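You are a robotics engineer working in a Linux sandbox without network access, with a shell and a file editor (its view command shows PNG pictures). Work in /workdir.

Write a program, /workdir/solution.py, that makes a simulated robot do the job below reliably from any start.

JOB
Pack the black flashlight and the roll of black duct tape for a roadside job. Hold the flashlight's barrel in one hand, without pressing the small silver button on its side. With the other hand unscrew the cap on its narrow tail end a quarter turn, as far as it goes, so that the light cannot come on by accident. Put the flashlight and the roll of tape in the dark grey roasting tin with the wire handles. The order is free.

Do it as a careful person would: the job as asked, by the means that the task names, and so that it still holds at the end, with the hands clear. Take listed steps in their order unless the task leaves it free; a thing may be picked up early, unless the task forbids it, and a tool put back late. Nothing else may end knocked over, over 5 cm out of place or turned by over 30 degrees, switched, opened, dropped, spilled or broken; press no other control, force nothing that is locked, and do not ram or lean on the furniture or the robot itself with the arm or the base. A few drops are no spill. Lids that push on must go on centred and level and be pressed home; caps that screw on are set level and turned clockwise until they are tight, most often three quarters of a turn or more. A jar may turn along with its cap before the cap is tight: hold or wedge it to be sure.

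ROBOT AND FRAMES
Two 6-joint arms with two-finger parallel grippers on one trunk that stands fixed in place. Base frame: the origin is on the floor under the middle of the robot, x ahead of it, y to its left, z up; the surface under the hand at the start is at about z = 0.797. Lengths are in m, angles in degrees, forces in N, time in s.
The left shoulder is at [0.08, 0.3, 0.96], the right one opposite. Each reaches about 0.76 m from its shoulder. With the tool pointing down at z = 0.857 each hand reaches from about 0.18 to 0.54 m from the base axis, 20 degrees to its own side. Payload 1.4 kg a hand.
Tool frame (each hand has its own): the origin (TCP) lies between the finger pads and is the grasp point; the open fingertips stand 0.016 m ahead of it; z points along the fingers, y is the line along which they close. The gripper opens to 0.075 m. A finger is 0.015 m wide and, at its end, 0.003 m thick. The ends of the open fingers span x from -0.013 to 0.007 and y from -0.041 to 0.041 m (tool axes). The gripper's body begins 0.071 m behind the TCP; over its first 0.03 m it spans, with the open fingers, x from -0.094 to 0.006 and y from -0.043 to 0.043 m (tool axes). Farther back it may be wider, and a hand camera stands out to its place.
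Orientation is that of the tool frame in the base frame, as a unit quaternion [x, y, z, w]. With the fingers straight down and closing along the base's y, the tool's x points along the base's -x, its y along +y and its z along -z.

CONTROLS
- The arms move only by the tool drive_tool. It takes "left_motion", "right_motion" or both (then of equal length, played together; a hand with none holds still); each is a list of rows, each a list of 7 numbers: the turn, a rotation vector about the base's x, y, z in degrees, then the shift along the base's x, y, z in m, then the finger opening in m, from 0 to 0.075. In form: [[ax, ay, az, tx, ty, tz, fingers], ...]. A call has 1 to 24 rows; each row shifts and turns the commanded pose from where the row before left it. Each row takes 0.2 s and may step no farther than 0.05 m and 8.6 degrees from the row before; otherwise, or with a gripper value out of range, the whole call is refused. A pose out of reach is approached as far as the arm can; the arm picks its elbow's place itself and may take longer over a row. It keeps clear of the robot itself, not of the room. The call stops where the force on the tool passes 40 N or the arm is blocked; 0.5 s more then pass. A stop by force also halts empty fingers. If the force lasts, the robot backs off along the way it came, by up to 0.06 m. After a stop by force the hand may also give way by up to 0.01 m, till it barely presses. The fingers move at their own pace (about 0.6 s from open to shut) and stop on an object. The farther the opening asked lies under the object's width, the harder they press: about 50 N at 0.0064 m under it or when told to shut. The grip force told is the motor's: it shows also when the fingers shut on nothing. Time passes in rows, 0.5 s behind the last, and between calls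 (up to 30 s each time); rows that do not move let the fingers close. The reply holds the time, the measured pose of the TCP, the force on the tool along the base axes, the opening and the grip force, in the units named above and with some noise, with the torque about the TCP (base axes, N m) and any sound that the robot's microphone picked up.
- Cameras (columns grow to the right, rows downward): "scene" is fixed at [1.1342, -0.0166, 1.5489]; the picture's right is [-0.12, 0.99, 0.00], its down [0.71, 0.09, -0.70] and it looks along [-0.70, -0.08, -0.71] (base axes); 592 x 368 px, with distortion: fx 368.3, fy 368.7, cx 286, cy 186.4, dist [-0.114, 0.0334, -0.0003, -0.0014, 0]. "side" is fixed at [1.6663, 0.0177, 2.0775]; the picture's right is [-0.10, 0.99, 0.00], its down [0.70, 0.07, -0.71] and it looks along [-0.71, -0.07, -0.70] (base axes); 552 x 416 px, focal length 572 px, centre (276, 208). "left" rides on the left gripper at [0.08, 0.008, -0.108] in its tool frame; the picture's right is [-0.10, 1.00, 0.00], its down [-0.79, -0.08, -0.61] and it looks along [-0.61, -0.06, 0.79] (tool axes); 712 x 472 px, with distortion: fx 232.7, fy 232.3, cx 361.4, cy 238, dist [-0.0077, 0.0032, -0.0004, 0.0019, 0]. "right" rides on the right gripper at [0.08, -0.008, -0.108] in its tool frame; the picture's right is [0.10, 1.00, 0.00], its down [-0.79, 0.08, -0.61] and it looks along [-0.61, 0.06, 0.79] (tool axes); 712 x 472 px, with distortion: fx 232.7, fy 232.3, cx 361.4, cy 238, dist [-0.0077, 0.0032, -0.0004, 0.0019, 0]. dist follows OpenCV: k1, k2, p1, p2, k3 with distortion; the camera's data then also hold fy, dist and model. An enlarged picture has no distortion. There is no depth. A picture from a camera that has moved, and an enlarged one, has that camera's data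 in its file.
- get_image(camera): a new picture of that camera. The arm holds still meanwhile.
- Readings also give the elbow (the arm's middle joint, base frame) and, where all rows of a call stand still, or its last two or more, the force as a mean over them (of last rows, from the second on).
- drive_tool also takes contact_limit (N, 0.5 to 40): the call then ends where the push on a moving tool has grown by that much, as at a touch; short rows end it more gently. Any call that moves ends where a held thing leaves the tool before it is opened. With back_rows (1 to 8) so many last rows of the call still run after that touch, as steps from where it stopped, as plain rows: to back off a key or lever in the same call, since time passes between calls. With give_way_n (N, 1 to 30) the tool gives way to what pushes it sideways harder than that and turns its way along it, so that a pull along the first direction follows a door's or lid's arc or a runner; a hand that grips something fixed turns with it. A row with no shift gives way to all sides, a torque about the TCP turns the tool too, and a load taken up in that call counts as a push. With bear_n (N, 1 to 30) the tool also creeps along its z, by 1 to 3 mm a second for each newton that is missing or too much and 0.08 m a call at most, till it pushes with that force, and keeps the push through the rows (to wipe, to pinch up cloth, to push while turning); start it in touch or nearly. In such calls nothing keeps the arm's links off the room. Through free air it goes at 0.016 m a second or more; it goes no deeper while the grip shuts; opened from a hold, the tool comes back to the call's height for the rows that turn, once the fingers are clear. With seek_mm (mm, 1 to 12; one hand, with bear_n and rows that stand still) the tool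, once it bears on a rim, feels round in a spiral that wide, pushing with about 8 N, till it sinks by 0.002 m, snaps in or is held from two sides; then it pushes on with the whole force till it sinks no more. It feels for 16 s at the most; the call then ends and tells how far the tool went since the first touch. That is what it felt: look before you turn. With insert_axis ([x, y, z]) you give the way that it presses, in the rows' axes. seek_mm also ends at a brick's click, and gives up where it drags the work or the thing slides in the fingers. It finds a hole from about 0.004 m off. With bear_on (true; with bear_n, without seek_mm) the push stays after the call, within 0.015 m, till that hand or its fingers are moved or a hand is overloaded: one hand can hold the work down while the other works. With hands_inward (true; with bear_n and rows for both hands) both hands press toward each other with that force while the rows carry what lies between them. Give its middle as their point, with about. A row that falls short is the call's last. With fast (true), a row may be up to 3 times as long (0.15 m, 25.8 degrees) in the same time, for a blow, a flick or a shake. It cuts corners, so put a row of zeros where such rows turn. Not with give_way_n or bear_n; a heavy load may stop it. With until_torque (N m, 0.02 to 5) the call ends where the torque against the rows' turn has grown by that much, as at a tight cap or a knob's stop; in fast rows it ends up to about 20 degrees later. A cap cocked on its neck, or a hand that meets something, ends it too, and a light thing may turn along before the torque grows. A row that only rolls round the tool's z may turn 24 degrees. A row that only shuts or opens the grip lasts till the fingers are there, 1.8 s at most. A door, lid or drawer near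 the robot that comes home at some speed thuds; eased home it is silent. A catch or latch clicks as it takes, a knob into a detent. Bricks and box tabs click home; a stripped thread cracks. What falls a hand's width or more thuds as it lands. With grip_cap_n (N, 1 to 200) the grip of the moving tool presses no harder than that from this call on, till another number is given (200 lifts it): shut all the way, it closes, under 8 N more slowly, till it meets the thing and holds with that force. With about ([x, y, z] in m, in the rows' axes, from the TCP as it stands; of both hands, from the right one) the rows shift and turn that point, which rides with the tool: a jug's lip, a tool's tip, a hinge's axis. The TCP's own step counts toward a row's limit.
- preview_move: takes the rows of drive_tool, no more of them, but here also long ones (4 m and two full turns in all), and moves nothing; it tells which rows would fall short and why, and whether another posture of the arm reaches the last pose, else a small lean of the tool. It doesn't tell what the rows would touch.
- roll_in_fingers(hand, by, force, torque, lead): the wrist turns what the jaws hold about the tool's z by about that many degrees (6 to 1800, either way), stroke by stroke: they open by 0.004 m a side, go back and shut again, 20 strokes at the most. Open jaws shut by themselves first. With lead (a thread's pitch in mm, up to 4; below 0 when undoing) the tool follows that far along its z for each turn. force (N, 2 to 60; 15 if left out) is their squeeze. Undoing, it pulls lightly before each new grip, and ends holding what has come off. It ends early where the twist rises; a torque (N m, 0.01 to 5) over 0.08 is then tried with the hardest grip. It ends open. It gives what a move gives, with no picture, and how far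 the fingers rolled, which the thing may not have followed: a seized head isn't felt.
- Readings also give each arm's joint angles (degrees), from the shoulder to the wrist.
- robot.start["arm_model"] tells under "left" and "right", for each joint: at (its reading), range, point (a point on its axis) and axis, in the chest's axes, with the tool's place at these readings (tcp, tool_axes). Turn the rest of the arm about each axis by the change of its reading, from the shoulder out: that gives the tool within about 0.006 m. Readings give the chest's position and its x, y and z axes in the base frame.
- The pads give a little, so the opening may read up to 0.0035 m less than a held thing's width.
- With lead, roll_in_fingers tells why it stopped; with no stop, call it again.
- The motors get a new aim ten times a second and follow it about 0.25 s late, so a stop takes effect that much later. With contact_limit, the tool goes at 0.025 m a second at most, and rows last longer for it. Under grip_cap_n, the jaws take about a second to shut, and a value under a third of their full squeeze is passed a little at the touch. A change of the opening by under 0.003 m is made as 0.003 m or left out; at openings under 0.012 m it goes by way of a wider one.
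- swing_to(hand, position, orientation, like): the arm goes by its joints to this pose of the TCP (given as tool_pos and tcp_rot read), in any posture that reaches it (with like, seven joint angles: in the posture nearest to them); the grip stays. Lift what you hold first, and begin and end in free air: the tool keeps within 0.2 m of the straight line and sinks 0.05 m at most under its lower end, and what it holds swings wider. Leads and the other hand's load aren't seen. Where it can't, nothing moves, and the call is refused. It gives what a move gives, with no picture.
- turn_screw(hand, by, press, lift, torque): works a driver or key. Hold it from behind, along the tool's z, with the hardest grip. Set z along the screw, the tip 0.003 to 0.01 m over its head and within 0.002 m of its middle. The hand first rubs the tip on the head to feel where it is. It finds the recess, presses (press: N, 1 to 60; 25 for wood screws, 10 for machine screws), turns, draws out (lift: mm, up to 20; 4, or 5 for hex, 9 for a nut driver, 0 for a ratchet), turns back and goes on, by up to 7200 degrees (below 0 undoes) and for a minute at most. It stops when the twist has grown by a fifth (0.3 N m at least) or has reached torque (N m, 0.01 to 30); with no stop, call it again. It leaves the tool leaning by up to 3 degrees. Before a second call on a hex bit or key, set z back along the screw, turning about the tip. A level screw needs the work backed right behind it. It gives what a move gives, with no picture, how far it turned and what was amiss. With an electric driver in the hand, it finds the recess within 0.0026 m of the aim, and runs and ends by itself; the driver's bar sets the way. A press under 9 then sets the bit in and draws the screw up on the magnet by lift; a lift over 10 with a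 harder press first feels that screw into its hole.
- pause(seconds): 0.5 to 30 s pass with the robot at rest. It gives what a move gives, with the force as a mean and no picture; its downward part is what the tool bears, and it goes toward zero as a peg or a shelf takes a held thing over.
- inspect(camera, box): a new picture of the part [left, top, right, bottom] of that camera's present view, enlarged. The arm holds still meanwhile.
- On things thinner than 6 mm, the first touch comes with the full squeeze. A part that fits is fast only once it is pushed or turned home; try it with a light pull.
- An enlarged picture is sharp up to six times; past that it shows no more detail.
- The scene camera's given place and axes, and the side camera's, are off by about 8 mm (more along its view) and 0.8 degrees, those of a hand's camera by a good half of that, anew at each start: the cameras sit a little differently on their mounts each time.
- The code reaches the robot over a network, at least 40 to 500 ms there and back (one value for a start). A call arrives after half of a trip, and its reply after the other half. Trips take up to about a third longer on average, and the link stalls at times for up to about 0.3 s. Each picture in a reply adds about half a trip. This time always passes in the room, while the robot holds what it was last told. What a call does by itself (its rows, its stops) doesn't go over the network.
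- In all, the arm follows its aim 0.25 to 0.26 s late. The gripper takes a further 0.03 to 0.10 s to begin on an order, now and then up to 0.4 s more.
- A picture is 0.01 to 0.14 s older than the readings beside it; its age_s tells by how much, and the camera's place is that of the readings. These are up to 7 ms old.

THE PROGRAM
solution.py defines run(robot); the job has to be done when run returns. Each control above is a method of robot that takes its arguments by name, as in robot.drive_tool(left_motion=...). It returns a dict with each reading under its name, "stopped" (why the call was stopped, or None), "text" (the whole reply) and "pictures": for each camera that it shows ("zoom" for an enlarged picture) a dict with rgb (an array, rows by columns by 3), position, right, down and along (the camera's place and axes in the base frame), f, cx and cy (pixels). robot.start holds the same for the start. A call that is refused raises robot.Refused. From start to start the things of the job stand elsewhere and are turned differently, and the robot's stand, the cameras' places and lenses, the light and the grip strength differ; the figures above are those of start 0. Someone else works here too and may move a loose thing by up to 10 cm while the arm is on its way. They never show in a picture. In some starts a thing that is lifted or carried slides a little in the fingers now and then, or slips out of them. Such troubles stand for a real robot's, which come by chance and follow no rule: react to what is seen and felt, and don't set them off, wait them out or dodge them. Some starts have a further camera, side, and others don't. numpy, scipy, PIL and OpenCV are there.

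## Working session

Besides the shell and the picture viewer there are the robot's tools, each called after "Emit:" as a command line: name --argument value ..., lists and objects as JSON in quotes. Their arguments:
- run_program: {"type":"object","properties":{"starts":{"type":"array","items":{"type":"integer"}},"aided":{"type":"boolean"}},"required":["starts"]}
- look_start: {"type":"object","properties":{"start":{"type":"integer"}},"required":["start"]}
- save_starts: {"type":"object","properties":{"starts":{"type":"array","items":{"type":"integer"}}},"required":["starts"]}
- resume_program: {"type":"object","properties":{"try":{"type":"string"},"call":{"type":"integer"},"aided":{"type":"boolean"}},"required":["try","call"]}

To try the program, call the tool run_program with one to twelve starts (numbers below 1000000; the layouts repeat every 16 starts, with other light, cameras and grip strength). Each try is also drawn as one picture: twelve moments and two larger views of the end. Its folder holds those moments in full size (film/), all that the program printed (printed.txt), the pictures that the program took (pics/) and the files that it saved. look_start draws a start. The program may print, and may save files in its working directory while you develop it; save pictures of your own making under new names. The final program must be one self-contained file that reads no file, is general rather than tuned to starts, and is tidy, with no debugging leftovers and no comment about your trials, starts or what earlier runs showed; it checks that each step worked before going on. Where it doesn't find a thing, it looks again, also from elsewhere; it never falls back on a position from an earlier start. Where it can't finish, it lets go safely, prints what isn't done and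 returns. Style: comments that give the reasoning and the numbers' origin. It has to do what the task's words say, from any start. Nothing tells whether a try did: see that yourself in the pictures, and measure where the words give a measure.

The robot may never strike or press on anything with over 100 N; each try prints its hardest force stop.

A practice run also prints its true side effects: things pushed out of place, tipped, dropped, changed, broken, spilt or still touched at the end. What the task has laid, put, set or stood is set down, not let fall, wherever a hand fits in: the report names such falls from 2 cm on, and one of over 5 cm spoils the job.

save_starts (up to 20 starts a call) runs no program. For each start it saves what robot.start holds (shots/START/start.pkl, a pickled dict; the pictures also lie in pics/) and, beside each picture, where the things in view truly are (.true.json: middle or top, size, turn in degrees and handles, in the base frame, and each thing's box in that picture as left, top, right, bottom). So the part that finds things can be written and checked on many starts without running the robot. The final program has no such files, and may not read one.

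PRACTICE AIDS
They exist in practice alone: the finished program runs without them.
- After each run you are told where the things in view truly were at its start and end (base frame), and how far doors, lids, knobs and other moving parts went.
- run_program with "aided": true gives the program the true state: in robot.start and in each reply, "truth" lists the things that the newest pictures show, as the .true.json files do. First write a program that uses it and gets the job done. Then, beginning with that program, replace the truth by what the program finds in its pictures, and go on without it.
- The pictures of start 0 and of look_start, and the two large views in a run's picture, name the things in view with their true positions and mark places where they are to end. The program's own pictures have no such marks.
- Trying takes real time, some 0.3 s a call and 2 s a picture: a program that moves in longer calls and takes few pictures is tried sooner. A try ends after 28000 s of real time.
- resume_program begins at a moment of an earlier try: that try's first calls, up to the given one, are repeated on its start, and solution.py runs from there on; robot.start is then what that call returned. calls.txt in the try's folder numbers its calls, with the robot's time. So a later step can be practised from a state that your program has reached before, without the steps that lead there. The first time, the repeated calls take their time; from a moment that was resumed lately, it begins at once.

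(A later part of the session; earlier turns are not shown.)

```bash
cd /workdir; for s in 1 5 14 9; do echo "--- $s"; grep -v '^  #' runs/018_start$s/log.txt | cut -c1-150 | awk '/^== /{f=($2=="lay_in_tin"||$2=="look_in_tin")} f||/^!!|^--/' | grep -v '^  track.*\(tape\|flashlight\)' | sed 's/ rot\[[^]]*\]//; s/ [0-9.]*s p/ p/; s/ (.held.*//'; done
```

```text
--- 1
-- route flashlight 0.96 left pick direct None
-- route flashlight 1.00 left held direct
-- route flashlight 0.61 left held relay
-- route flashlight 0.88 right pick direct None
-- route flashlight 0.87 right held direct
== lay_in_tin right #104
  Ztrack #109 tin q=0.96 p[ 444 -253  857] h93 t1 off[ 0.4 -0.   0.3] true[ 448 -249  822] y93
  Ztrack #109 flashlight q=0.75 p[ 451 -198  913] h-38 t5 off[6.2 3.8 2.1] true[ 453 -196  901] cap90.0
  AIM flashlight error [-3. -1. -3.] move [ -5.  -0. -88.] turn [2. 1. 1.] inside [ 54.  -6. -31.]
  Ztrack #113 tin q=0.96 p[ 444 -253  857] h93 t1 off[0.2 0.1 0.5] true[ 448 -249  822] y93
  Ztrack #113 flashlight q=0.76 p[ 450 -199  892] h-36 t4 off[11.4  4.   7.8] true[ 447 -197  875] cap90.0
  AIM flashlight error [-8. -2. -8.] move [ -4.   1. -67.] turn [ 0.  2. -0.] inside [ 54.  -6. -31.]
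== look_in_tin #127
  Ztrack #129 tin q=0.97 p[ 444 -253  857] h93 t1 off[-0.1 -0.   0.5] true[ 448 -249  822] y93
  Ztrack #129 flashlight q=0.53 p[ 431 -190  823] h-40 t2 off[-15.8   8.9  -0.4] true[ 441 -202  818] cap90.0
-- route tape -2.46 left pick direct None
-- route tape 0.81 right pick direct None
-- route tape 0.83 right held direct
== lay_in_tin right #184
  Ztrack #189 tin q=0.98 p[ 444 -253  857] h93 t1 off[-0.1 -0.1  0.3] true[ 448 -249  822] y93
  Ztrack #189 tape q=0.72 p[ 430 -314  942] h48 t1 off[-4.7 -2.6 -0.9] true[ 440 -308  911] tilt2
  AIM tape error [6. 2. 4.] move [  5.   0. -82.] turn [-2. -1.  0.] inside [-60.  12.   2.]
  Ztrack #193 tin q=0.96 p[ 443 -253  857] h93 t1 off[-0.   0.1  0.4] true[ 448 -249  822] y93
  Ztrack #193 tape q=0.73 p[ 435 -313  923] h49 t1 off[-4.5 -1.9  0.4] true[ 445 -308  891] tilt2
  AIM tape error [5. 1. 3.] move [ -1.  -0. -63.] turn [-0.  0. -1.] inside [-60.  12.   2.]
== look_in_tin #207
  Ztrack #210 tin q=0.96 p[ 443 -253  857] h93 t1 off[-0.  -0.   0.4] true[ 448 -249  822] y93
  Ztrack #210 flashlight q=0.60 p[ 431 -190  823] h-40 t2 off[ 0.5 -0.   0.3] true[ 441 -202  818] cap90.0
  Ztrack #210 tape q=0.90 p[ 438 -313  859] h48 t1 off[2.6 1.3 1.9] true[ 444 -308  825] tilt0
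--- 5
-- route flashlight 0.99 left pick direct None
-- route flashlight 1.00 left held direct
-- route flashlight 0.61 left held relay
-- route flashlight 0.88 left pick direct None
-- route flashlight 0.88 left held direct
== lay_in_tin left #111
  Ztrack #116 tin q=0.91 p[ 429 -178  862] h81 t0 off[ 0.1 -0.1  0. ] true[ 436 -179  822] y-99
  Ztrack #116 flashlight q=0.67 p[ 466 -106  913] h-48 t3 off[22.8 19.6  0.5] true[ 464 -107  889] cap90.0
  AIM flashlight error [ -9.   0. -10.] move [-23. -20. -83.] turn [-0.  0. -1.] inside [ 54.  -6. -31.]
  Ztrack #121 tin q=0.54 p[ 444 -180  863] h81 t0 off[14.9 -2.2  1.5] true[ 436 -179  822] y-99
  Zfind #121 tin q=0.53 p[ 443 -180  862] h81 t0 true[ 436 -179  822] y-99
  Ztrack #122 tin q=0.83 p[ 437 -183  832] h81 t0 off[-1.2 -1.3 -1.6] true[ 436 -179  822] y-99
  Ztrack #122 flashlight q=0.73 p[ 453 -120  861] h-54 t1 off[24.2 27.8  2.1] true[ 442 -127  863] cap90.0
  AIM flashlight error [-11. -11. -13.] move [ -2. -10. -61.] turn [-3. -2.  5.] inside [ 54.  -6. -31.]
== look_in_tin #134
  Ztrack #136 tin q=0.92 p[ 429 -178  862] h81 t0 off[1.4 1.4 0.4] true[ 436 -179  822] y-99
  Ztrack #136 flashlight q=0.58 p[ 434 -135  828] h-51 t4 off[-9.  -9.4 -0.1] true[ 443 -138  818] cap90.0
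-- route tape -0.92 left pick direct None
-- route tape 0.46 left pick relay None
-- route tape 0.46 left held relay
-- route tape 0.67 right pick direct None
-- route tape 0.69 right held direct
== lay_in_tin right #214
  Ztrack #219 tin q=0.58 p[ 444 -180  865] h81 t1 off[15.3 -2.   3.2] true[ 436 -179  822] y-99
  Zfind #219 tin q=0.84 p[ 410 -185  843] h81 t1 true[ 436 -179  822] y-99
  Ztrack #219 tape q=0.60 p[ 402 -231  947] h82 t5 off[-1.   7.2 14.2] true[ 412 -231  912] tilt3
  AIM tape error [-14.  -7. -14.] move [ -16.  -16. -102.] turn [ 1. -3. -1.] inside [-64.  16.   2.]
  Ztrack #222 tin q=0.89 p[ 429 -178  862] h81 t0 off[18.6  7.5  0.5] true[ 436 -179  822] y-99
  Ztrack #222 tape q=0.60 p[ 386 -240  946] h81 t4 off[ 1.3  6.4 -4.2] true[ 396 -241  911] tilt2
  AIM tape error [3. 0. 4.] move [ 17.   2. -82.] turn [ 1. -3. -0.] inside [-64.  16.   2.]
  Ztrack #225 tin q=0.57 p[ 444 -180  865] h81 t1 off[15.3 -2.1  3.2] true[ 436 -179  822] y-99
  Zfind #225 tin q=0.89 p[ 428 -178  861] h81 t0 true[ 436 -179  822] y-99
  Ztrack #225 tape q=0.62 p[ 401 -236  948] h82 t3 off[ 0.8  3.9 -4.1] true[ 412 -238  914] tilt2
  AIM tape error [ 3. -0.  4.] move [  1.  -2. -85.] turn [ 1. -3. -1.] inside [-64.  16.   2.]
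  Ztrack #230 tin q=0.53 p[ 444 -180  865] h81 t1 off[16.5 -2.   3.6] true[ 436 -179  822] y-99
  Zfind #230 tin q=0.90 p[ 413 -176  841] h81 t1 true[ 436 -179  822] y-99
  Ztrack #230 tape q=0.63 p[ 400 -236  920] h81 t1 off[-1.2  6.2 13.4] true[ 414 -237  887] tilt1
  AIM tape error [ -9.   2. -14.] move [-13.  -1. -76.] turn [ 0. -1.  0.] inside [-64.  16.   2.]
== look_in_tin #243
  Ztrack #245 tin q=0.91 p[ 428 -178  862] h81 t0 off[15.4 -1.6  0.1] true[ 436 -179  822] y-99
  Ztrack #245 flashlight q=0.43 p[ 433 -114  827] h-46 t3 off[-0.5 21.7 -0.9] true[ 443 -138  818] cap90.0
  Ztrack #245 tape q=0.90 p[ 397 -238  865] h82 t2 off[-5.4  0.7  3.1] true[ 405 -239  825] tilt0
  Ztrack #246 tin q=0.96 p[ 437 -183  831] h81 t0 off[-1.5 -1.5 -2. ] true[ 436 -179  822] y-99
  Ztrack #246 flashlight q=0.54 p[ 435 -119  797] h-50 t2 off[-7.8 21.4 -1.3] true[ 443 -138  818] cap90.0
--- 14
-- route flashlight 0.96 left pick direct None
-- route flashlight 1.00 left held direct
-- route flashlight 0.95 left held direct
== lay_in_tin left #68
  Ztrack #74 tin q=0.84 p[518  -8 817] h176 t1 off[-0.8  1.9 -3.4] true[518 -33 822] y176
  Ztrack #74 flashlight q=0.49 p[484  -2 890] h-54 t1 off[12.9 11.4 10.2] true[470  -7 893] cap90.0
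  Ztrack #75 tin q=0.88 p[485 -38 797] h176 t0 off[ 2.9 -2.4 -3.8] true[518 -33 822] y176
  Ztrack #75 flashlight q=0.53 p[427 -10 837] h-42 t9 off[ -6.8  31.7 -22.4] true[470  -7 893] cap90.0
  track #73 tin q=0.91 p[527 -59 850] h175 t2 off[  5.2 -48.2   2.6] true[518 -33 822] y176
  AIM flashlight error [  7. -16. -17.] move [  1. -44. -94.] turn [-4. -2. -2.] inside [ 54.   6. -31.]
  Ztrack #79 tin q=0.84 p[518  -6 811] h176 t0 off[-3.3  5.1 -9.5] true[518 -33 822] y176
  Ztrack #79 flashlight q=0.39 p[492 -68 827] h-58 t1 off[24.4 -8.6 -9. ] true[472 -52 859] cap90.0
  Ztrack #80 tin q=0.80 p[484 -27 803] h176 t0 off[2.8 6.1 2. ] true[518 -33 822] y176
  Ztrack #80 flashlight q=0.40 p[464 -62 839] h-54 t4 off[32.2 25.2 11.3] true[472 -52 859] cap90.0
  track #78 tin q=0.95 p[524 -57 850] h176 t4 off[  3.5 -57.3   3. ] true[518 -33 822] y176
  AIM flashlight error [ 10. -14. -11.] move [  1.   2. -54.] turn [-6. -4.  2.] inside [ 54.   6. -31.]
== look_in_tin #91
  Ztrack #94 tin q=0.89 p[519  -9 818] h176 t1 off[-2.2 -9.3 -2.8] true[518 -33 822] y176
  Ztrack #94 flashlight q=0.58 p[469 -21 785] h-54 t5 off[ 4.8 -9.7  0.2] true[472 -49 818] cap89.8
-- route tape -2.55 left pick relay None
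-- route tape 0.81 left pick direct None
-- route tape 0.83 left held direct
== lay_in_tin left #136
  Ztrack #141 tin q=0.80 p[520  -9 822] h176 t0 off[ 1.1 -0.7  1.4] true[518 -33 822] y176
  Zfind #141 tin q=0.77 p[521 -12 829] h176 t1 true[518 -33 822] y176
  Ztrack #141 tape q=0.77 p[596  -5 937] h11 t3 off[13.8  8.7 20.5] true[580  -6 906] tilt3
  AIM tape error [-14.  23. -32.] move [ -16.   -8. -113.] turn [-3. -2. -0.] inside [-60.   0.   2.]
  Ztrack #147 tin q=0.74 p[519  -9 820] h176 t0 off[-0.6  0.5 -0.3] true[518 -33 822] y176
  Zfind #147 tin q=0.44 p[620  24 844] h90 t0 true[518 -33 822] y176
  Ztrack #147 tape q=0.75 p[581 -15 878] h11 t1 off[16.6  8.4 23.7] true[565 -15 844] tilt1
  AIM tape error [-14.  24. -37.] move [ -2.   2. -56.] turn [-0.  1. -0.] inside [-60.   0.   2.]
-- route tape 0.73 left held direct
== lay_in_tin left #162
  Ztrack #167 tin q=0.81 p[520  -9 822] h176 t0 off[0.3 0.5 1.4] true[518 -33 822] y176
  Ztrack #167 tape q=0.76 p[592  -9 926] h-5 t7 off[14.2  7.2 21.4] true[581 -11 896] tilt7
  AIM tape error [-10.  22. -31.] move [ -13.   -8. -102.] turn [-1.  7.  1.] inside [-60.   4.   2.]
  Ztrack #170 tin q=0.80 p[519  -9 821] h176 t0 off[-0.3  0.3  0.5] true[518 -33 822] y176
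  Zfind #170 tin q=0.48 p[620  23 844] h90 t0 true[518 -33 822] y176
  Ztrack #170 tape q=0.77 p[582 -13 886] h-4 t2 off[15.5  9.1 23.4] true[568 -14 854] tilt2
  AIM tape error [-13.  23. -33.] move [ -3.  -4. -63.] turn [ 0.  2. -1.] inside [-60.   4.   2.]
-- route tape 0.55 left held relay
-- route tape 0.81 left pick direct None
-- route tape 0.71 left held direct
== lay_in_tin left #216
  Ztrack #221 tin q=0.79 p[519  -9 821] h176 t0 off[0.1 0.6 0.7] true[518 -33 822] y176
  Zfind #221 tin q=0.77 p[521 -12 829] h176 t1 true[518 -33 822] y176
  Ztrack #221 tape q=0.79 p[589  10 925] h-80 t3 off[12.7  9.9 19.8] true[573   9 895] tilt4
  AIM tape error [-15.  23. -31.] move [ -13.   -7. -101.] turn [-2. -2.  0.] inside [-56. -16.   2.]
  Ztrack #227 tin q=0.81 p[519  -9 821] h176 t0 off[-0.1  0.1  0.3] true[518 -33 822] y176
  Ztrack #227 tape q=0.79 p[586   5 903] h-79 t2 off[16.4 12.2 22.8] true[572   4 873] tilt2
  AIM tape error [-12.  22. -32.] move [ -9.  -2. -80.] turn [ 0.  2. -0.] inside [-56. -16.   2.]
-- route tape 0.71 left held direct
== lay_in_tin left #242
  Ztrack #247 tin q=0.78 p[519 -10 822] h176 t0 off[0.2 0.6 1.4] true[518 -33 822] y176
  Zfind #247 tin q=0.77 p[521 -12 828] h176 t1 true[518 -33 822] y176
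  Ztrack #247 tape q=0.76 p[594  14 928] h-64 t3 off[14.1 12.2 18.2] true[580  11 898] tilt3
  AIM tape error [-13.  20. -30.] move [ -14.  -12. -104.] turn [ 3.  1. -0.] inside [-60. -16.   2.]
  Ztrack #253 tin q=0.82 p[517  -3 804] h176 t1 off[ -2.1   6.5 -16.6] true[518 -33 822] y176
  Ztrack #253 tape q=0.73 p[588   8 900] h-64 t2 off[16.3 15.1 37.8] true[574   5 872] tilt2
  AIM tape error [-15.  27. -45.] move [-10.   1. -93.] turn [-1.  2. -0.] inside [-60. -16.   2.]
-- route tape 0.55 left held relay
-- route tape 0.81 left pick direct None
-- route tape 0.71 left held direct
== lay_in_tin left #300
  Ztrack #306 tin q=0.78 p[520 -10 822] h176 t0 off[0.2 0.7 1.3] true[518 -33 822] y176
  Zfind #306 tin q=0.77 p[521 -12 829] h176 t1 true[518 -33 822] y176
  Ztrack #306 tape q=0.77 p[591  13 928] h-80 t3 off[13.9 11.2 18.5] true[575  12 898] tilt3
  AIM tape error [-14.  23. -31.] move [ -14.  -10. -104.] turn [-3. -1.  0.] inside [-56. -16.   2.]
  Ztrack #312 tin q=0.77 p[520 -10 822] h176 t0 off[-0.1  0.   1. ] true[518 -33 822] y176
  Zfind #312 tin q=0.76 p[521 -12 828] h176 t1 true[518 -33 822] y176
  Ztrack #312 tape q=0.78 p[583   4 903] h-79 t3 off[16.9 12.5 21.8] true[570   2 873] tilt2
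  AIM tape error [-12.  21. -31.] move [ -7.  -2. -79.] turn [-0.  3. -0.] inside [-56. -16.   2.]
-- route tape 0.71 left held direct
== lay_in_tin left #327
  Ztrack #332 tin q=0.78 p[520 -10 822] h176 t0 off[0.2 0.9 1.3] true[518 -34 822] y176
  Zfind #332 tin q=0.78 p[521 -12 828] h175 t1 true[518 -34 822] y176
  Ztrack #332 tape q=0.75 p[595  14 928] h-64 t5 off[15.2 11.2 20.4] true[579  14 898] tilt5
  AIM tape error [-14.  24. -31.] move [ -14.  -12. -104.] turn [-4. -3. -0.] inside [-60. -16.   2.]
  Ztrack #338 tin q=0.74 p[519 -10 821] h176 t0 off[-0.2  0.   0.7] true[518 -34 822] y176
  Zfind #338 tin q=0.75 p[521 -12 828] h176 t1 true[518 -34 822] y176
  Ztrack #338 tape q=0.77 p[591   7 902] h-63 t3 off[17.3 14.  22.3] true[577   6 872] tilt2
  AIM tape error [-12.  23. -31.] move [-10.  -5. -79.] turn [-1.  3. -1.] inside [-60. -16.   2.]
-- route tape 0.71 left held direct
== lay_in_tin left #352
  Ztrack #357 tin q=0.76 p[519  -6 822] h177 t0 off[0.3 0.5 1.4] true[518 -29 822] y177
  Zfind #357 tin q=0.60 p[520 -28 829] h-3 t1 true[518 -29 822] y177
  Ztrack #357 tape q=0.79 p[591  20 927] h-78 t3 off[14.3 11.5 19.5] true[576  17 898] tilt3
  AIM tape error [-13.  21. -30.] move [ -15.  -12. -104.] turn [ 2. -1.  0.] inside [-56. -16.   2.]
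  Ztrack #363 tin q=0.75 p[519  -6 822] h177 t0 off[-0.   0.   1.2] true[518 -29 822] y177
  Zfind #363 tin q=0.72 p[521  -8 828] h177 t1 true[518 -29 822] y177
  Ztrack #363 tape q=0.78 p[584  11 902] h-78 t3 off[16.5 14.  22.4] true[570  10 873] tilt2
  AIM tape error [-12.  22. -30.] move [ -8.  -4. -78.] turn [-1.  3. -0.] inside [-56. -16.   2.]
-- route tape 0.55 left held relay
-- route tape 0.81 left pick direct None
-- route tape 0.82 left held direct
== lay_in_tin left #413
  Ztrack #418 tin q=0.80 p[519  -7 822] h177 t0 off[0.4 0.5 1.5] true[517 -30 822] y177
  Zfind #418 tin q=0.78 p[520  -9 829] h177 t1 true[517 -30 822] y177
  Ztrack #418 tape q=0.78 p[591   1 930] h12 t3 off[13.9  9.6 18.4] true[576   1 898] tilt3
  AIM tape error [-13.  23. -32.] move [ -16.  -11. -105.] turn [-3. -1. -1.] inside [-56.   0.   2.]
  Ztrack #423 tin q=0.76 p[518  -6 821] h177 t0 off[-0.3  0.4  0.7] true[517 -30 822] y177
  Zfind #423 tin q=0.44 p[620  29 846] h90 t0 true[517 -30 822] y177
  Ztrack #423 tape q=0.76 p[577 -12 888] h12 t1 off[15.2  8.1 20.9] true[562 -14 856] tilt1
  AIM tape error [-13.  22. -33.] move [ -2.   3. -64.] turn [0. 1. 0.] inside [-56.   0.   2.]
--- 9
-- route flashlight 0.99 left pick direct None
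-- route flashlight 1.00 left held direct
-- route flashlight 0.63 left held relay
-- route flashlight 0.88 right pick direct None
-- route flashlight 0.89 right held direct
== lay_in_tin right #108
  Ztrack #114 tin q=1.00 p[ 511 -212  845] h5 t0 off[-0.5 -0.2 -0.3] true[ 524 -213  822] y-175
  Ztrack #114 flashlight q=0.39 p[ 562 -228  885] h-45 t2 off[ -3.5 -15.5  -6.7] true[ 566 -214  896] cap89.9
  Ztrack #115 tin q=0.82 p[ 524 -199  803] h5 t0 off[ 0.6  0.4 -0.7] true[ 524 -213  822] y-175
  Ztrack #115 flashlight q=0.47 p[ 561 -213  887] h-42 t5 off[-16.6 -12.5  37.8] true[ 566 -214  896] cap89.9
  track #113 tin q=0.97 p[ 526 -226  840] h6 t1 off[ 15.8 -14.1  -6.5] true[ 524 -213  822] y-175
  AIM flashlight error [  5. -14.  -5.] move [ 17. -14. -85.] turn [-1. -1. -0.] inside [ 54.  -6. -31.]
  Ztrack #120 tin q=0.81 p[ 510 -212  844] h5 t0 off[-0.7 -0.4 -0.8] true[ 524 -213  822] y-175
  Ztrack #120 flashlight q=0.78 p[ 574 -227  876] h-47 t4 off[-9.   0.1  8.5] true[ 584 -230  873] cap89.9
  AIM flashlight error [-4. -2. -6.] move [ -9.  13. -63.] turn [1. 1. 2.] inside [ 54.  -6. -31.]
== look_in_tin #136
  Ztrack #139 tin q=0.98 p[ 511 -212  844] h5 t0 off[ 0.3  0.  -0.5] true[ 524 -213  822] y-175
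  Ztrack #139 flashlight q=0.43 p[ 572 -200  811] h-42 t2 off[ 6.8 13.7 -0.3] true[ 576 -216  818] cap89.8
  Ztrack #140 tin q=0.85 p[ 524 -199  803] h5 t0 off[ 0.4  0.3 -0.1] true[ 524 -213  822] y-175
  Ztrack #140 flashlight q=0.39 p[ 566 -219  770] h-46 t2 off[-11.7 -19.1   0.2] true[ 576 -216  818] cap89.8
  find #141 tin q=1.00 p[ 513 -212  847] h5 t0 true[ 524 -213  822] y-175
  Ztrack #142 tin q=0.97 p[ 510 -212  844] h5 t0 off[-2.9 -0.5 -2.8] true[ 524 -213  822] y-175
  find #141 flashlight q=0.66 p[887 246 815] h-4 t2 true[ 576 -216  818] cap89.8
  Ztrack #143 flashlight q=0.39 p[881 245 817] h-4 t2 off[-6.5 -0.5  2.7] true[ 576 -216  818] cap89.8
  Ztrack #144 flashlight q=0.55 p[ 813 -413  838] h-76 t3 off[ 8.5 12.8 22.1] true[ 576 -216  818] cap89.8
  Ztrack #145 flashlight q=0.57 p[ 805 -406  810] h102 t3 off[-3.9  7.6 -7.6] true[ 576 -216  818] cap89.8
-- route tape -2.13 left pick direct None
-- route tape 0.64 left pick relay None
-- route tape 0.64 left held relay
-- route tape 0.94 right pick direct None
-- route tape 0.81 right pick direct None
-- route tape 0.84 right held direct
== lay_in_tin right #241
-- route tape 0.81 right pick direct None
-- route tape 0.86 right held direct
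== lay_in_tin right #266
-- route tape 0.89 right pick direct None
-- route tape 0.90 right held direct
== lay_in_tin right #288
  Ztrack #293 tin q=0.99 p[ 511 -213  844] h5 t0 off[-0.1 -0.4 -1.1] true[ 524 -213  822] y-175
  Ztrack #293 tape q=0.62 p[ 436 -227  933] h-70 t1 off[-18.5   0.7   1.6] true[ 451 -226  913] tilt0
  AIM tape error [2. 1. 1.] move [ 20.   2. -87.] turn [ 1. -1. -0.] inside [-56.  -8.   2.]
  Ztrack #298 tin q=0.99 p[ 511 -212  844] h5 t0 off[ 0.1  0.  -1.1] true[ 524 -213  822] y-175
  Ztrack #298 tape q=0.63 p[ 457 -225  907] h-70 t1 off[-16.5   1.7   4.4] true[ 470 -224  884] tilt1
  AIM tape error [-0.  1. -2.] move [ -1.  -1. -62.] turn [-1. -0.  0.] inside [-56.  -8.   2.]
== look_in_tin #311
  Ztrack #314 tin q=0.98 p[ 511 -212  844] h5 t0 off[-0.2  0.1 -0.6] true[ 524 -213  822] y-175
  Ztrack #314 flashlight q=0.50 p[ 571 -200  811] h-42 t2 off[ 6.5 13.3 -0.3] true[ 576 -216  818] cap89.8
  Ztrack #314 tape q=0.89 p[ 456 -226  847] h-70 t1 off[ 0.8 -0.7  2.3] true[ 471 -226  825] tilt0
```

```bash
cd /workdir; wc -l src/*.py; cat src/10_geometry.py src/20_things.py
```

```text
  157 src/10_geometry.py
  266 src/20_things.py
  183 src/30_vision.py
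  171 src/40_arm.py
  190 src/50_table.py
  499 src/60_job.py
 1466 total
import itertools
from collections import Counter
from functools import partial

import cv2
import numpy as np
from scipy.spatial.transform import Rotation

X, Y, Z = np.eye(3)


# ---------------------------------------------------------------- geometry

def norm(v):
    return np.linalg.norm(v, axis=-1)


def unit(v):
    return np.asarray(v, float) / norm(v)[..., None]


def dot(a, b):
    return (a * b).sum(axis=-1)


def turn(axis, degrees):
    return cv2.Rodrigues(unit(axis) * np.radians(degrees))[0]


def rotvec(R):
    """The turn R as a rotation vector in degrees."""
    return np.degrees(Rotation.from_matrix(R).as_rotvec())


def heading(v):
    return np.degrees(np.arctan2(v[..., 1], v[..., 0]))


def level(degrees):
    """The level unit vector with this heading."""
    angle = np.radians(degrees)
    return np.stack([np.cos(angle), np.sin(angle), 0.0 * angle], axis=-1)


class Pose:
    """A frame, or an array of frames: origin p and axes (the columns of R) in the parent."""

    def __init__(self, p=(0.0, 0.0, 0.0), R=np.eye(3)):
        self.p, self.R = np.asarray(p, float), np.asarray(R, float)

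    def __matmul__(self, other):
        return Pose(self.p + (self.R @ other.p[..., None])[..., 0], self.R @ other.R)

    def __call__(self, points):
        """Points of this frame in the parent's."""
        return points @ np.swapaxes(self.R, -1, -2) + (
            self.p if np.ndim(points) == 1 else self.p[..., None, :])

    def __getitem__(self, index):
        return Pose(self.p[index], self.R[index])

    def inv(self):
        back = np.swapaxes(self.R, -1, -2)
        return Pose(-(back @ self.p[..., None])[..., 0], back)

    def shifted(self, by):
        return Pose(self.p + by, self.R)

    def turned(self, axis, degrees):
        """Turned in place about an axis of the parent frame."""
        return Pose(self.p, turn(axis, degrees) @ self.R)

    def nudged(self, d):
        """Shifted by d[:3] and turned by d[3:] (radians), both in its own axes."""
        return self @ Pose(d[:3], cv2.Rodrigues(np.asarray(d[3:], float))[0])


def stack(poses):
    poses = list(poses)
    return Pose(np.reshape([pose.p for pose in poses], (-1, 3)),
                np.reshape([pose.R for pose in poses], (-1, 3, 3)))


def apart(a, b):
    """How far two poses differ, in m: a turn counts as the way of a point 0.1 m off its axis."""
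    return norm(a.p - b.p) + 0.1 * np.radians(norm(rotvec(a.R @ b.R.T)))


def tool_axes(azimuth, tilt=0.0):
    """Fingers down and then raised by `tilt` toward `azimuth`. They close level, and the
    hand's camera trails behind them."""
    return turn(Z, azimuth) @ turn(Y, -tilt) @ np.diag([-1.0, 1.0, -1.0])


# -------------------------------------------------------------- kinematics

class Kinematics:
    """Closed-form model of one arm; its lengths are taken from robot.start["arm_model"].

    The joints are: turret, shoulder, elbow, wrist pitch, wrist yaw, roll. The first four
    keep the wrist centre (where the last two axes cross) in one upright plane."""

    def __init__(self, model, chest):
        point, at = np.array(model["point"]) + chest, model["at"]
        axes = np.array(model["tool_axes"]).T
        along = unit(axes[:, 2])
        fore = point[4] - point[3]
        wrist = point[6] + along * ((point[5] - point[6]) @ along)
        self.base = np.append(point[0][:2], 0.0)
        self.shoulder = np.array([norm((point[1] - point[0])[:2]), point[1][2]])
        self.upper, self.fore = norm(point[3] - point[1]), norm(fore)
        self.straight = at[1] + at[3] - np.degrees(np.arctan2(norm(fore[:2]), fore[2]))
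        self.link = norm(wrist - point[4])
        self.tcp = axes.T @ (np.array(model["tcp"]) + chest - wrist)
        self.limits = np.array(model["range"])[[0, 1, 3, 4, 5, 6]]
        self.mirror = -np.sign(model["axis"][0][2])

    def joints(self, pose):
        """Joint angles for tool poses, and the length the arm has to spare (m)."""
        wrist = pose.p - pose.R @ self.tcp - self.base
        turret = heading(wrist)
        ahead, left = level(turret), level(turret + 90.0)
        x, y, z = (pose.R[..., i] for i in range(3))
        pitch = np.arctan2(dot(z, ahead), z[..., 2]) % (2 * np.pi)
        yaw = np.degrees(np.arcsin(np.clip(dot(z, left), -1.0, 1.0)))
        unrolled = ahead * np.cos(pitch)[..., None] - Z * np.sin(pitch)[..., None]
        roll = np.degrees(np.arctan2(-dot(y, unrolled), dot(x, unrolled)))
        out = dot(wrist, ahead) - self.shoulder[0] - self.link * np.sin(pitch)
        up = wrist[..., 2] - self.shoulder[1] - self.link * np.cos(pitch)
        span = np.hypot(out, up)
        bend = np.arccos(np.clip((span ** 2 - self.upper ** 2 - self.fore ** 2)
                                 / (2 * self.upper * self.fore), -1.0, 1.0))
        shoulder = np.degrees(np.arctan2(out, up) - np.arctan2(
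            self.fore * np.sin(bend), self.upper + self.fore * np.cos(bend)))
        elbow = np.degrees(bend) + self.straight
        q = [-self.mirror * turret, shoulder, elbow, np.degrees(pitch) - shoulder - elbow,
             90.0 + self.mirror * yaw, -self.mirror * roll]
        return np.stack(q, axis=-1), self.upper + self.fore - span

    def chain(self, q):
        """The tool's pose at these joint angles, and the places of the joints."""
        turret = -self.mirror * q[0]
        ahead = level(turret)
        angles = np.radians([q[1], q[1] + q[2] - self.straight, q[1] + q[2] + q[3]])
        places = [self.base + ahead * self.shoulder[0] + Z * self.shoulder[1]]
        for angle, length in zip(angles, (self.upper, self.fore, self.link)):
            places.append(places[-1] + length * (ahead * np.sin(angle) + Z * np.cos(angle)))
        R = (turn(Z, turret) @ turn(Y, np.degrees(angles[2]))
             @ turn(X, -self.mirror * (q[4] - 90.0)) @ turn(Z, -self.mirror * q[5]))
        return Pose(places[-1] + R @ self.tcp, R), np.array(places)

    def slack(self, pose):
        """How far poses are inside the arm's limits, in degrees (below 0: out of reach).
        A millimetre of spare length counts as half a degree."""
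        q, spare = self.joints(pose)
        room = np.minimum(q - self.limits[:, 0], self.limits[:, 1] - q).min(axis=-1)
        return np.minimum(room, spare * 500.0)


# ------------------------------------------------------------------ shapes
# Sizes of the things and of the hand were measured in enlarged pictures.

TABLE = 0.797                 # the surface under the hands, as told
OPEN = 0.075                  # the gripper's full opening, as told

# Kinds of edge: what a picture does across them, going outward. The two numbers weigh the
# change in brightness and in blueness so that a clear edge comes to about 1.
DARK, LIGHT, BLUE, TAN = np.array([(2.5, 0.0), (-2.5, 0.0), (0.0, -12.0), (0.0, 8.0)])


def ring(radius, z, half=(0.0, 0.0), count=48):
    """A level circle or, with `half`, a rectangle with rounded corners; anticlockwise."""
    around = level((np.arange(count) + 0.5) * 360.0 / count)[:, :2]
    return np.column_stack([radius * around + np.sign(around) * half, np.full(count, z)])


def box(xs, ys, zs):
    return np.array(list(itertools.product(xs, ys, zs)))


def dotted(line, step, closed=True):
    """Evenly spaced points along a line of points, and its direction at each."""
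    line = np.vstack([line, line[:1]]) if closed else np.asarray(line, float)
    way = np.r_[0.0, np.cumsum(norm(np.diff(line, axis=0)))]
    marks = np.linspace(0.0, way[-1], max(2, int(way[-1] / step)) + 1)
    dots = np.column_stack([np.interp(marks, way, column) for column in line.T])
    return (dots[1:] + dots[:-1]) / 2, unit(np.diff(dots, axis=0))


def flatten(points, eye, along):
    """The points as a pinhole at `eye` sees them when it looks along `along`."""
    right = unit(np.cross(along, [0.36, 0.48, 0.8]))      # any direction square to the view
    rays = points - eye
    flat = np.column_stack([rays @ right, rays @ np.cross(right, along)])
    return (flat / np.maximum(rays @ along, 1e-3)[:, None]).astype(np.float32)


def silhouette(cloud, eye, along):
    """Those points of a convex body that make its outline, anticlockwise."""
    return cloud[cv2.convexHull(flatten(cloud, eye, along), returnPoints=False)[:, 0]]


def beside(points, cloud, eye, along):
    """Which points lie outside a convex body's outline."""
    hull = cv2.convexHull(flatten(cloud, eye, along))[:, 0]
    sides, offsets = np.roll(hull, -1, axis=0) - hull, flatten(points, eye, along)[:, None] - hull
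    return (sides[:, 0] * offsets[..., 1] < sides[:, 1] * offsets[..., 0]).any(axis=1)


def edges(*pieces):
    """Joins pieces of (points, directions, kind of edge) into three arrays."""
    return (np.vstack([piece[0] for piece in pieces]), np.vstack([piece[1] for piece in pieces]),
            np.vstack([np.broadcast_to(piece[2], (len(piece[0]), 2)) for piece in pieces]))


def beyond(points, half):
    """Level distance from a rectangle about the origin (below 0: inside)."""
    over = np.abs(points[..., :2]) - half
    return norm(np.maximum(over, 0.0)) + np.minimum(over.max(axis=-1), 0.0)


class Thing:
    """A rigid thing of known shape.

    rest       its frame when it lies on the table at the origin
    parts      convex point clouds that make up its body
    yaws       the headings to try when searching for it
    gap        half the width of its narrowest even patch
    outline()  its edges from `eye` (own frame), anticlockwise, about `step` apart
    distance() from points (own frame) to it, as if it were solid down to the table
    and, if it is to be carried:
    foot       points round its edge
    leans      the tilts and headings to try when searching for it where it may have fallen
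    grips      poses of the tool in its frame, and `spins`, the turns that leave it the same
    firm()     rates grips by how far the fingertips reach round it (1: as planned)
    opening    of the fingers on the way to a grip; widths: what they may read when they hold it
    """

    leans = ()

    def lying(self, xy, yaw=0.0):
        return Pose([xy[0], xy[1], TABLE], turn(Z, yaw)) @ self.rest

    def grounded(self, pose):
        """The pose, lifted or lowered until the thing touches the table."""
        return pose.shifted(Z * (TABLE - pose(np.vstack(self.parts))[:, 2].min()))

    def flat(self, pose):
        """The arms' readings may be 6 degrees off, so only twice that counts as leaning."""
        return len(self.leans) == 0 or dot(pose.R[:, 2], Z) > np.cos(np.radians(12))

    def laid(self, pose):
        """The resting pose nearest to `pose`."""
        return self.lying(pose.p, heading(pose.R[:, 0])) if self.flat(pose) else self.grounded(pose)


class Flashlight(Thing):
    """Its x runs from tail to head. The cap is the last 0.02 m of the tail, the barrel runs
    from there to x = 0.005, and the button stands at x = 0.018."""

    name, yaws, gap, spins = "flashlight", range(0, 360, 10), 0.006, [0]
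    TAIL, HEAD = -0.088, 0.068
    rest = Pose([0.0, 0.0, 0.0167], turn(Y, -2.4))          # the wider head props it up
    # It is glossy and mirrors the table along its edges, so it looks 0.8 mm thinner all round.
    parts = [np.vstack([ring(radius - 0.0008, x, count=36)[:, [2, 0, 1]] for x, radius in profile])
             for profile in ([(TAIL, 0.0115), (TAIL + 0.001, 0.0124), (0.02, 0.0119)],
                             [(0.005, 0.012), (0.012, 0.0139), (0.05, 0.0141)],
                             [(0.034, 0.0163), (0.044, 0.018), (HEAD, 0.0183)])]
    foot = dotted([(TAIL, -0.0125, 0), (HEAD, -0.0185, 0), (HEAD, 0.0185, 0), (TAIL, 0.0125, 0)],
                  0.012)[0]
    foot = np.vstack([foot, box([TAIL], (-0.0125, 0.0125), [0]), box([HEAD], (-0.0185, 0.0185), [0])])
    # From above, with the tips down at the table. A pad is a triangle that spreads 0.025 m
    # to the tool's -x, so both ways round it stays 0.015 m short of the button.
    grips = stack([Pose([-0.026, 0.0, 0.001], tool_axes(0, tilt)) for tilt in (0, 7, 14, 21, 28)]
                  + [Pose([-0.014, 0.0, 0.001], tool_axes(180, tilt)) for tilt in (0, 7, 14, 21, 28)])
    opening, widths = 0.052, (0.019, 0.0275)
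    leans = list(itertools.product((-35, -18, 18, 35), range(0, 360, 12)))

    def firm(self, grips):
        return (-grips(TIP)[..., 2] - 0.003) / 0.005

    def outline(self, eye, step):
        along = unit(-0.03 * X - eye)
        pieces = []
        for part in self.parts:
            points, ways = dotted(silhouette(part, eye, along), step)
            free = np.all([beside(points, other, eye, along)
                           for other in self.parts if other is not part], axis=0)
            # Any dark strip fits its sides, so its ends count three times.
            ends = free & ((points[:, 0] < self.TAIL + 0.002) | (points[:, 0] > self.HEAD - 0.001))
            pieces += [(points[some], ways[some], DARK) for some in (free, ends, ends)]
        return edges(*pieces)

    def distance(self, points):
        radius = np.interp(points[..., 0], [0.0, 0.035], [0.0125, 0.0185])
        half = np.stack(np.broadcast_arrays((self.HEAD - self.TAIL) / 2, radius), axis=-1)
        return np.maximum(beyond(points - X * (self.HEAD + self.TAIL) / 2, half),
                          points[..., 2] - radius)


class Tail(Flashlight):
    """The part of a held flashlight that stands clear of the fingers."""

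    yaws = [0]

    def outline(self, eye, step):
        points, ways, kinds = super().outline(eye, step)
        return [part[points[:, 0] < -0.055] for part in (points, ways, kinds)]


class Tape(Thing):
    """Its origin is the middle of its top face, which is bluish, with a tan core."""

    name, yaws, gap, spins = "tape", [0], 0.004, range(0, 360, 15)
    OUTER, CORE, HOLE, HEIGHT = 0.058, 0.0405, 0.038, 0.049
    rest = Pose([0.0, 0.0, HEIGHT + 0.001])
    parts = [np.vstack([ring(OUTER, 0.0), ring(OUTER, -HEIGHT)])]
    foot = ring(OUTER, -HEIGHT, count=24)
    # The roll is wider than the gripper opens, so it is taken by its wall, with the tips
    # 0.028 m down. At 22 degrees of tilt the pads' triangles stand upright.
    grips = stack(Pose([-0.006, side * 0.047, -0.013], tool_axes(0, tilt))
                  for side in (-1, 1) for tilt in (12, 22, 30, 37))
    opening, widths = 0.046, (0.014, 0.032)
    leans = list(itertools.product((18, 35, 52, 70), range(0, 360, 24)))

    def firm(self, grips):
        return (-grips(TIP)[..., 2] - 0.009) / 0.008

    def outline(self, eye, step):
        points, ways = dotted(silhouette(self.parts[0], eye, unit(-0.02 * Z - eye)), 1.5 * step)
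        side = points[:, 2] < -0.002
        pieces = [(points[side], ways[side], DARK)]
        if eye[2] > 0.01:
            top, ways = dotted(ring(self.OUTER, 0.0), 1.5 * step)
            near = dot(eye - top, top) > 0
            pieces += [(top, ways, np.where(near[:, None], LIGHT, BLUE)),
                       (*dotted(ring(self.CORE, 0.0), 1.5 * step), TAN)]
        return edges(*pieces)

    def distance(self, points):
        return np.maximum(norm(points[..., :2]) - self.OUTER, points[..., 2])


class Tin(Thing):
    """Its origin is the middle of its rim, and its x runs from handle to handle. RIM, FLOOR
    and HANDLES are half lengths and half widths."""

    name, yaws, gap = "tin", range(0, 180, 5), 0.007
    HEIGHT, CORNER, LIP, DRAFT = 0.05, 0.036, 0.0085, 0.0115
    RIM, FLOOR, HANDLES = np.array([(0.1475, 0.1), (0.1275, 0.08), (0.17, 0.052)])
    rest = Pose([0.0, 0.0, HEIGHT])
    parts = [np.vstack([ring(CORNER, 0.0, RIM - CORNER), ring(CORNER, -0.004, RIM - CORNER),
                        ring(0.025, 0.002 - HEIGHT, FLOOR - 0.023)])]

    def outline(self, eye, step):
        if step > 0.005:        # in a coarse search it is just a dark patch
            return edges((*dotted(silhouette(self.parts[0], eye, -Z), 2.5 * step), DARK))
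        # The foot fades into its shadow, so only the rim is used. It is darker than the table
        # and, on the near side, faintly lighter than the outer wall and the floor behind it.
        rim, ways = dotted(ring(self.CORNER, 0.0, self.RIM - self.CORNER), 2 * step)
        outward = np.cross(ways, Z)
        lean = dot(eye - rim, outward) / max(eye[2], 0.01)
        far, near = lean < 0.45, lean > 0.65
        return edges((rim[far], ways[far], DARK), (rim[near], ways[near], 2 * LIGHT),
                     ((rim - self.LIP * outward)[near], ways[near], 2 * DARK))

    def outside(self, points):
        """Level distance from the rim's outer edge (below 0: within it)."""
        return beyond(points, self.RIM - self.CORNER) - self.CORNER

    def distance(self, points):
        out, z = self.outside(points), points[..., 2]
        inner = -self.LIP - self.DRAFT * np.clip(-z / self.HEIGHT, 0.0, 1.0)
        wall = np.maximum(inner - out, np.minimum(out, np.maximum(beyond(points, self.HANDLES), -0.004)))
        return np.maximum(wall, z)

    def floor(self, thing, xy, yaw):
        """The pose, in the tin's frame, of a thing that lies on its floor (2 mm thick)."""
        return Pose([xy[0], xy[1], 0.002 - self.HEIGHT], turn(Z, yaw)) @ thing.rest


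class Fingers(Thing):
    """The open fingertips in the tool's frame, as the hand's own camera sees them; y is
    counted outward from a finger's pad."""

    gap = 0.003
    PAD = [(-0.027, 0, -0.011), (-0.020, 0, 0.0), (-0.011, 0, 0.011), (-0.005, 0, 0.0165),
           (0.005, 0, 0.0165)]
    BACK = [(0.006, 0.0025, 0.016), (0.006, 0.0065, -0.008), (0.006, 0.015, -0.029)]

    def outline(self, eye, step):
        pieces = []
        for line in (self.PAD, self.BACK):
            points, ways = dotted(np.array(line) + Y * OPEN / 2, step / 2, closed=False)
            pieces += [(points, -ways, DARK), (points * [1, -1, 1], ways * [1, -1, 1], DARK)]
        return edges(*pieces)


FLASHLIGHT, TAPE, TIN = Flashlight(), Tape(), Tin()

# The hand in the tool's frame. A finger's four long edges run from its tip to the body.
FINGER = np.array([[(0.006, 0, 0.016), (0.006, 0, -0.008), (0.006, 0, -0.06)],
                   [(0.006, 0.003, 0.016), (0.006, 0.0065, -0.008), (0.006, 0.03, -0.06)],
                   [(-0.006, 0, 0.016), (-0.027, 0, -0.008), (-0.094, 0, -0.055)],
                   [(-0.006, 0.003, 0.016), (-0.027, 0.005, -0.008), (-0.094, 0.025, -0.06)]])
BODY = box((-0.094, 0.008), (-0.05, 0.05), (-0.06, -0.11))
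CAMERA = box((0.072, 0.098), (-0.021, 0.021), (-0.104, -0.13))
TIP = FINGER[0, 0]


def hand_parts(opening):
    """Convex clouds of the two fingers and the body."""
    finger = FINGER.reshape(-1, 3) + Y * opening / 2
    return [finger, finger * [1, -1, 1], BODY]


def hand_points(opening):
    """Points on the hand that may meet something."""
    finger = np.vstack([FINGER[:, 0]] + [dotted(edge, 0.009, closed=False)[0] for edge in FINGER])
    finger = finger + Y * opening / 2
    body = dotted(BODY[[0, 2, 6, 4]], 0.025)[0]
    return np.vstack([finger, finger * [1, -1, 1], body, body - 0.05 * Z, CAMERA,
                      np.linspace([0.0, 0.0, -0.12], CAMERA.mean(axis=0), 6)])
```

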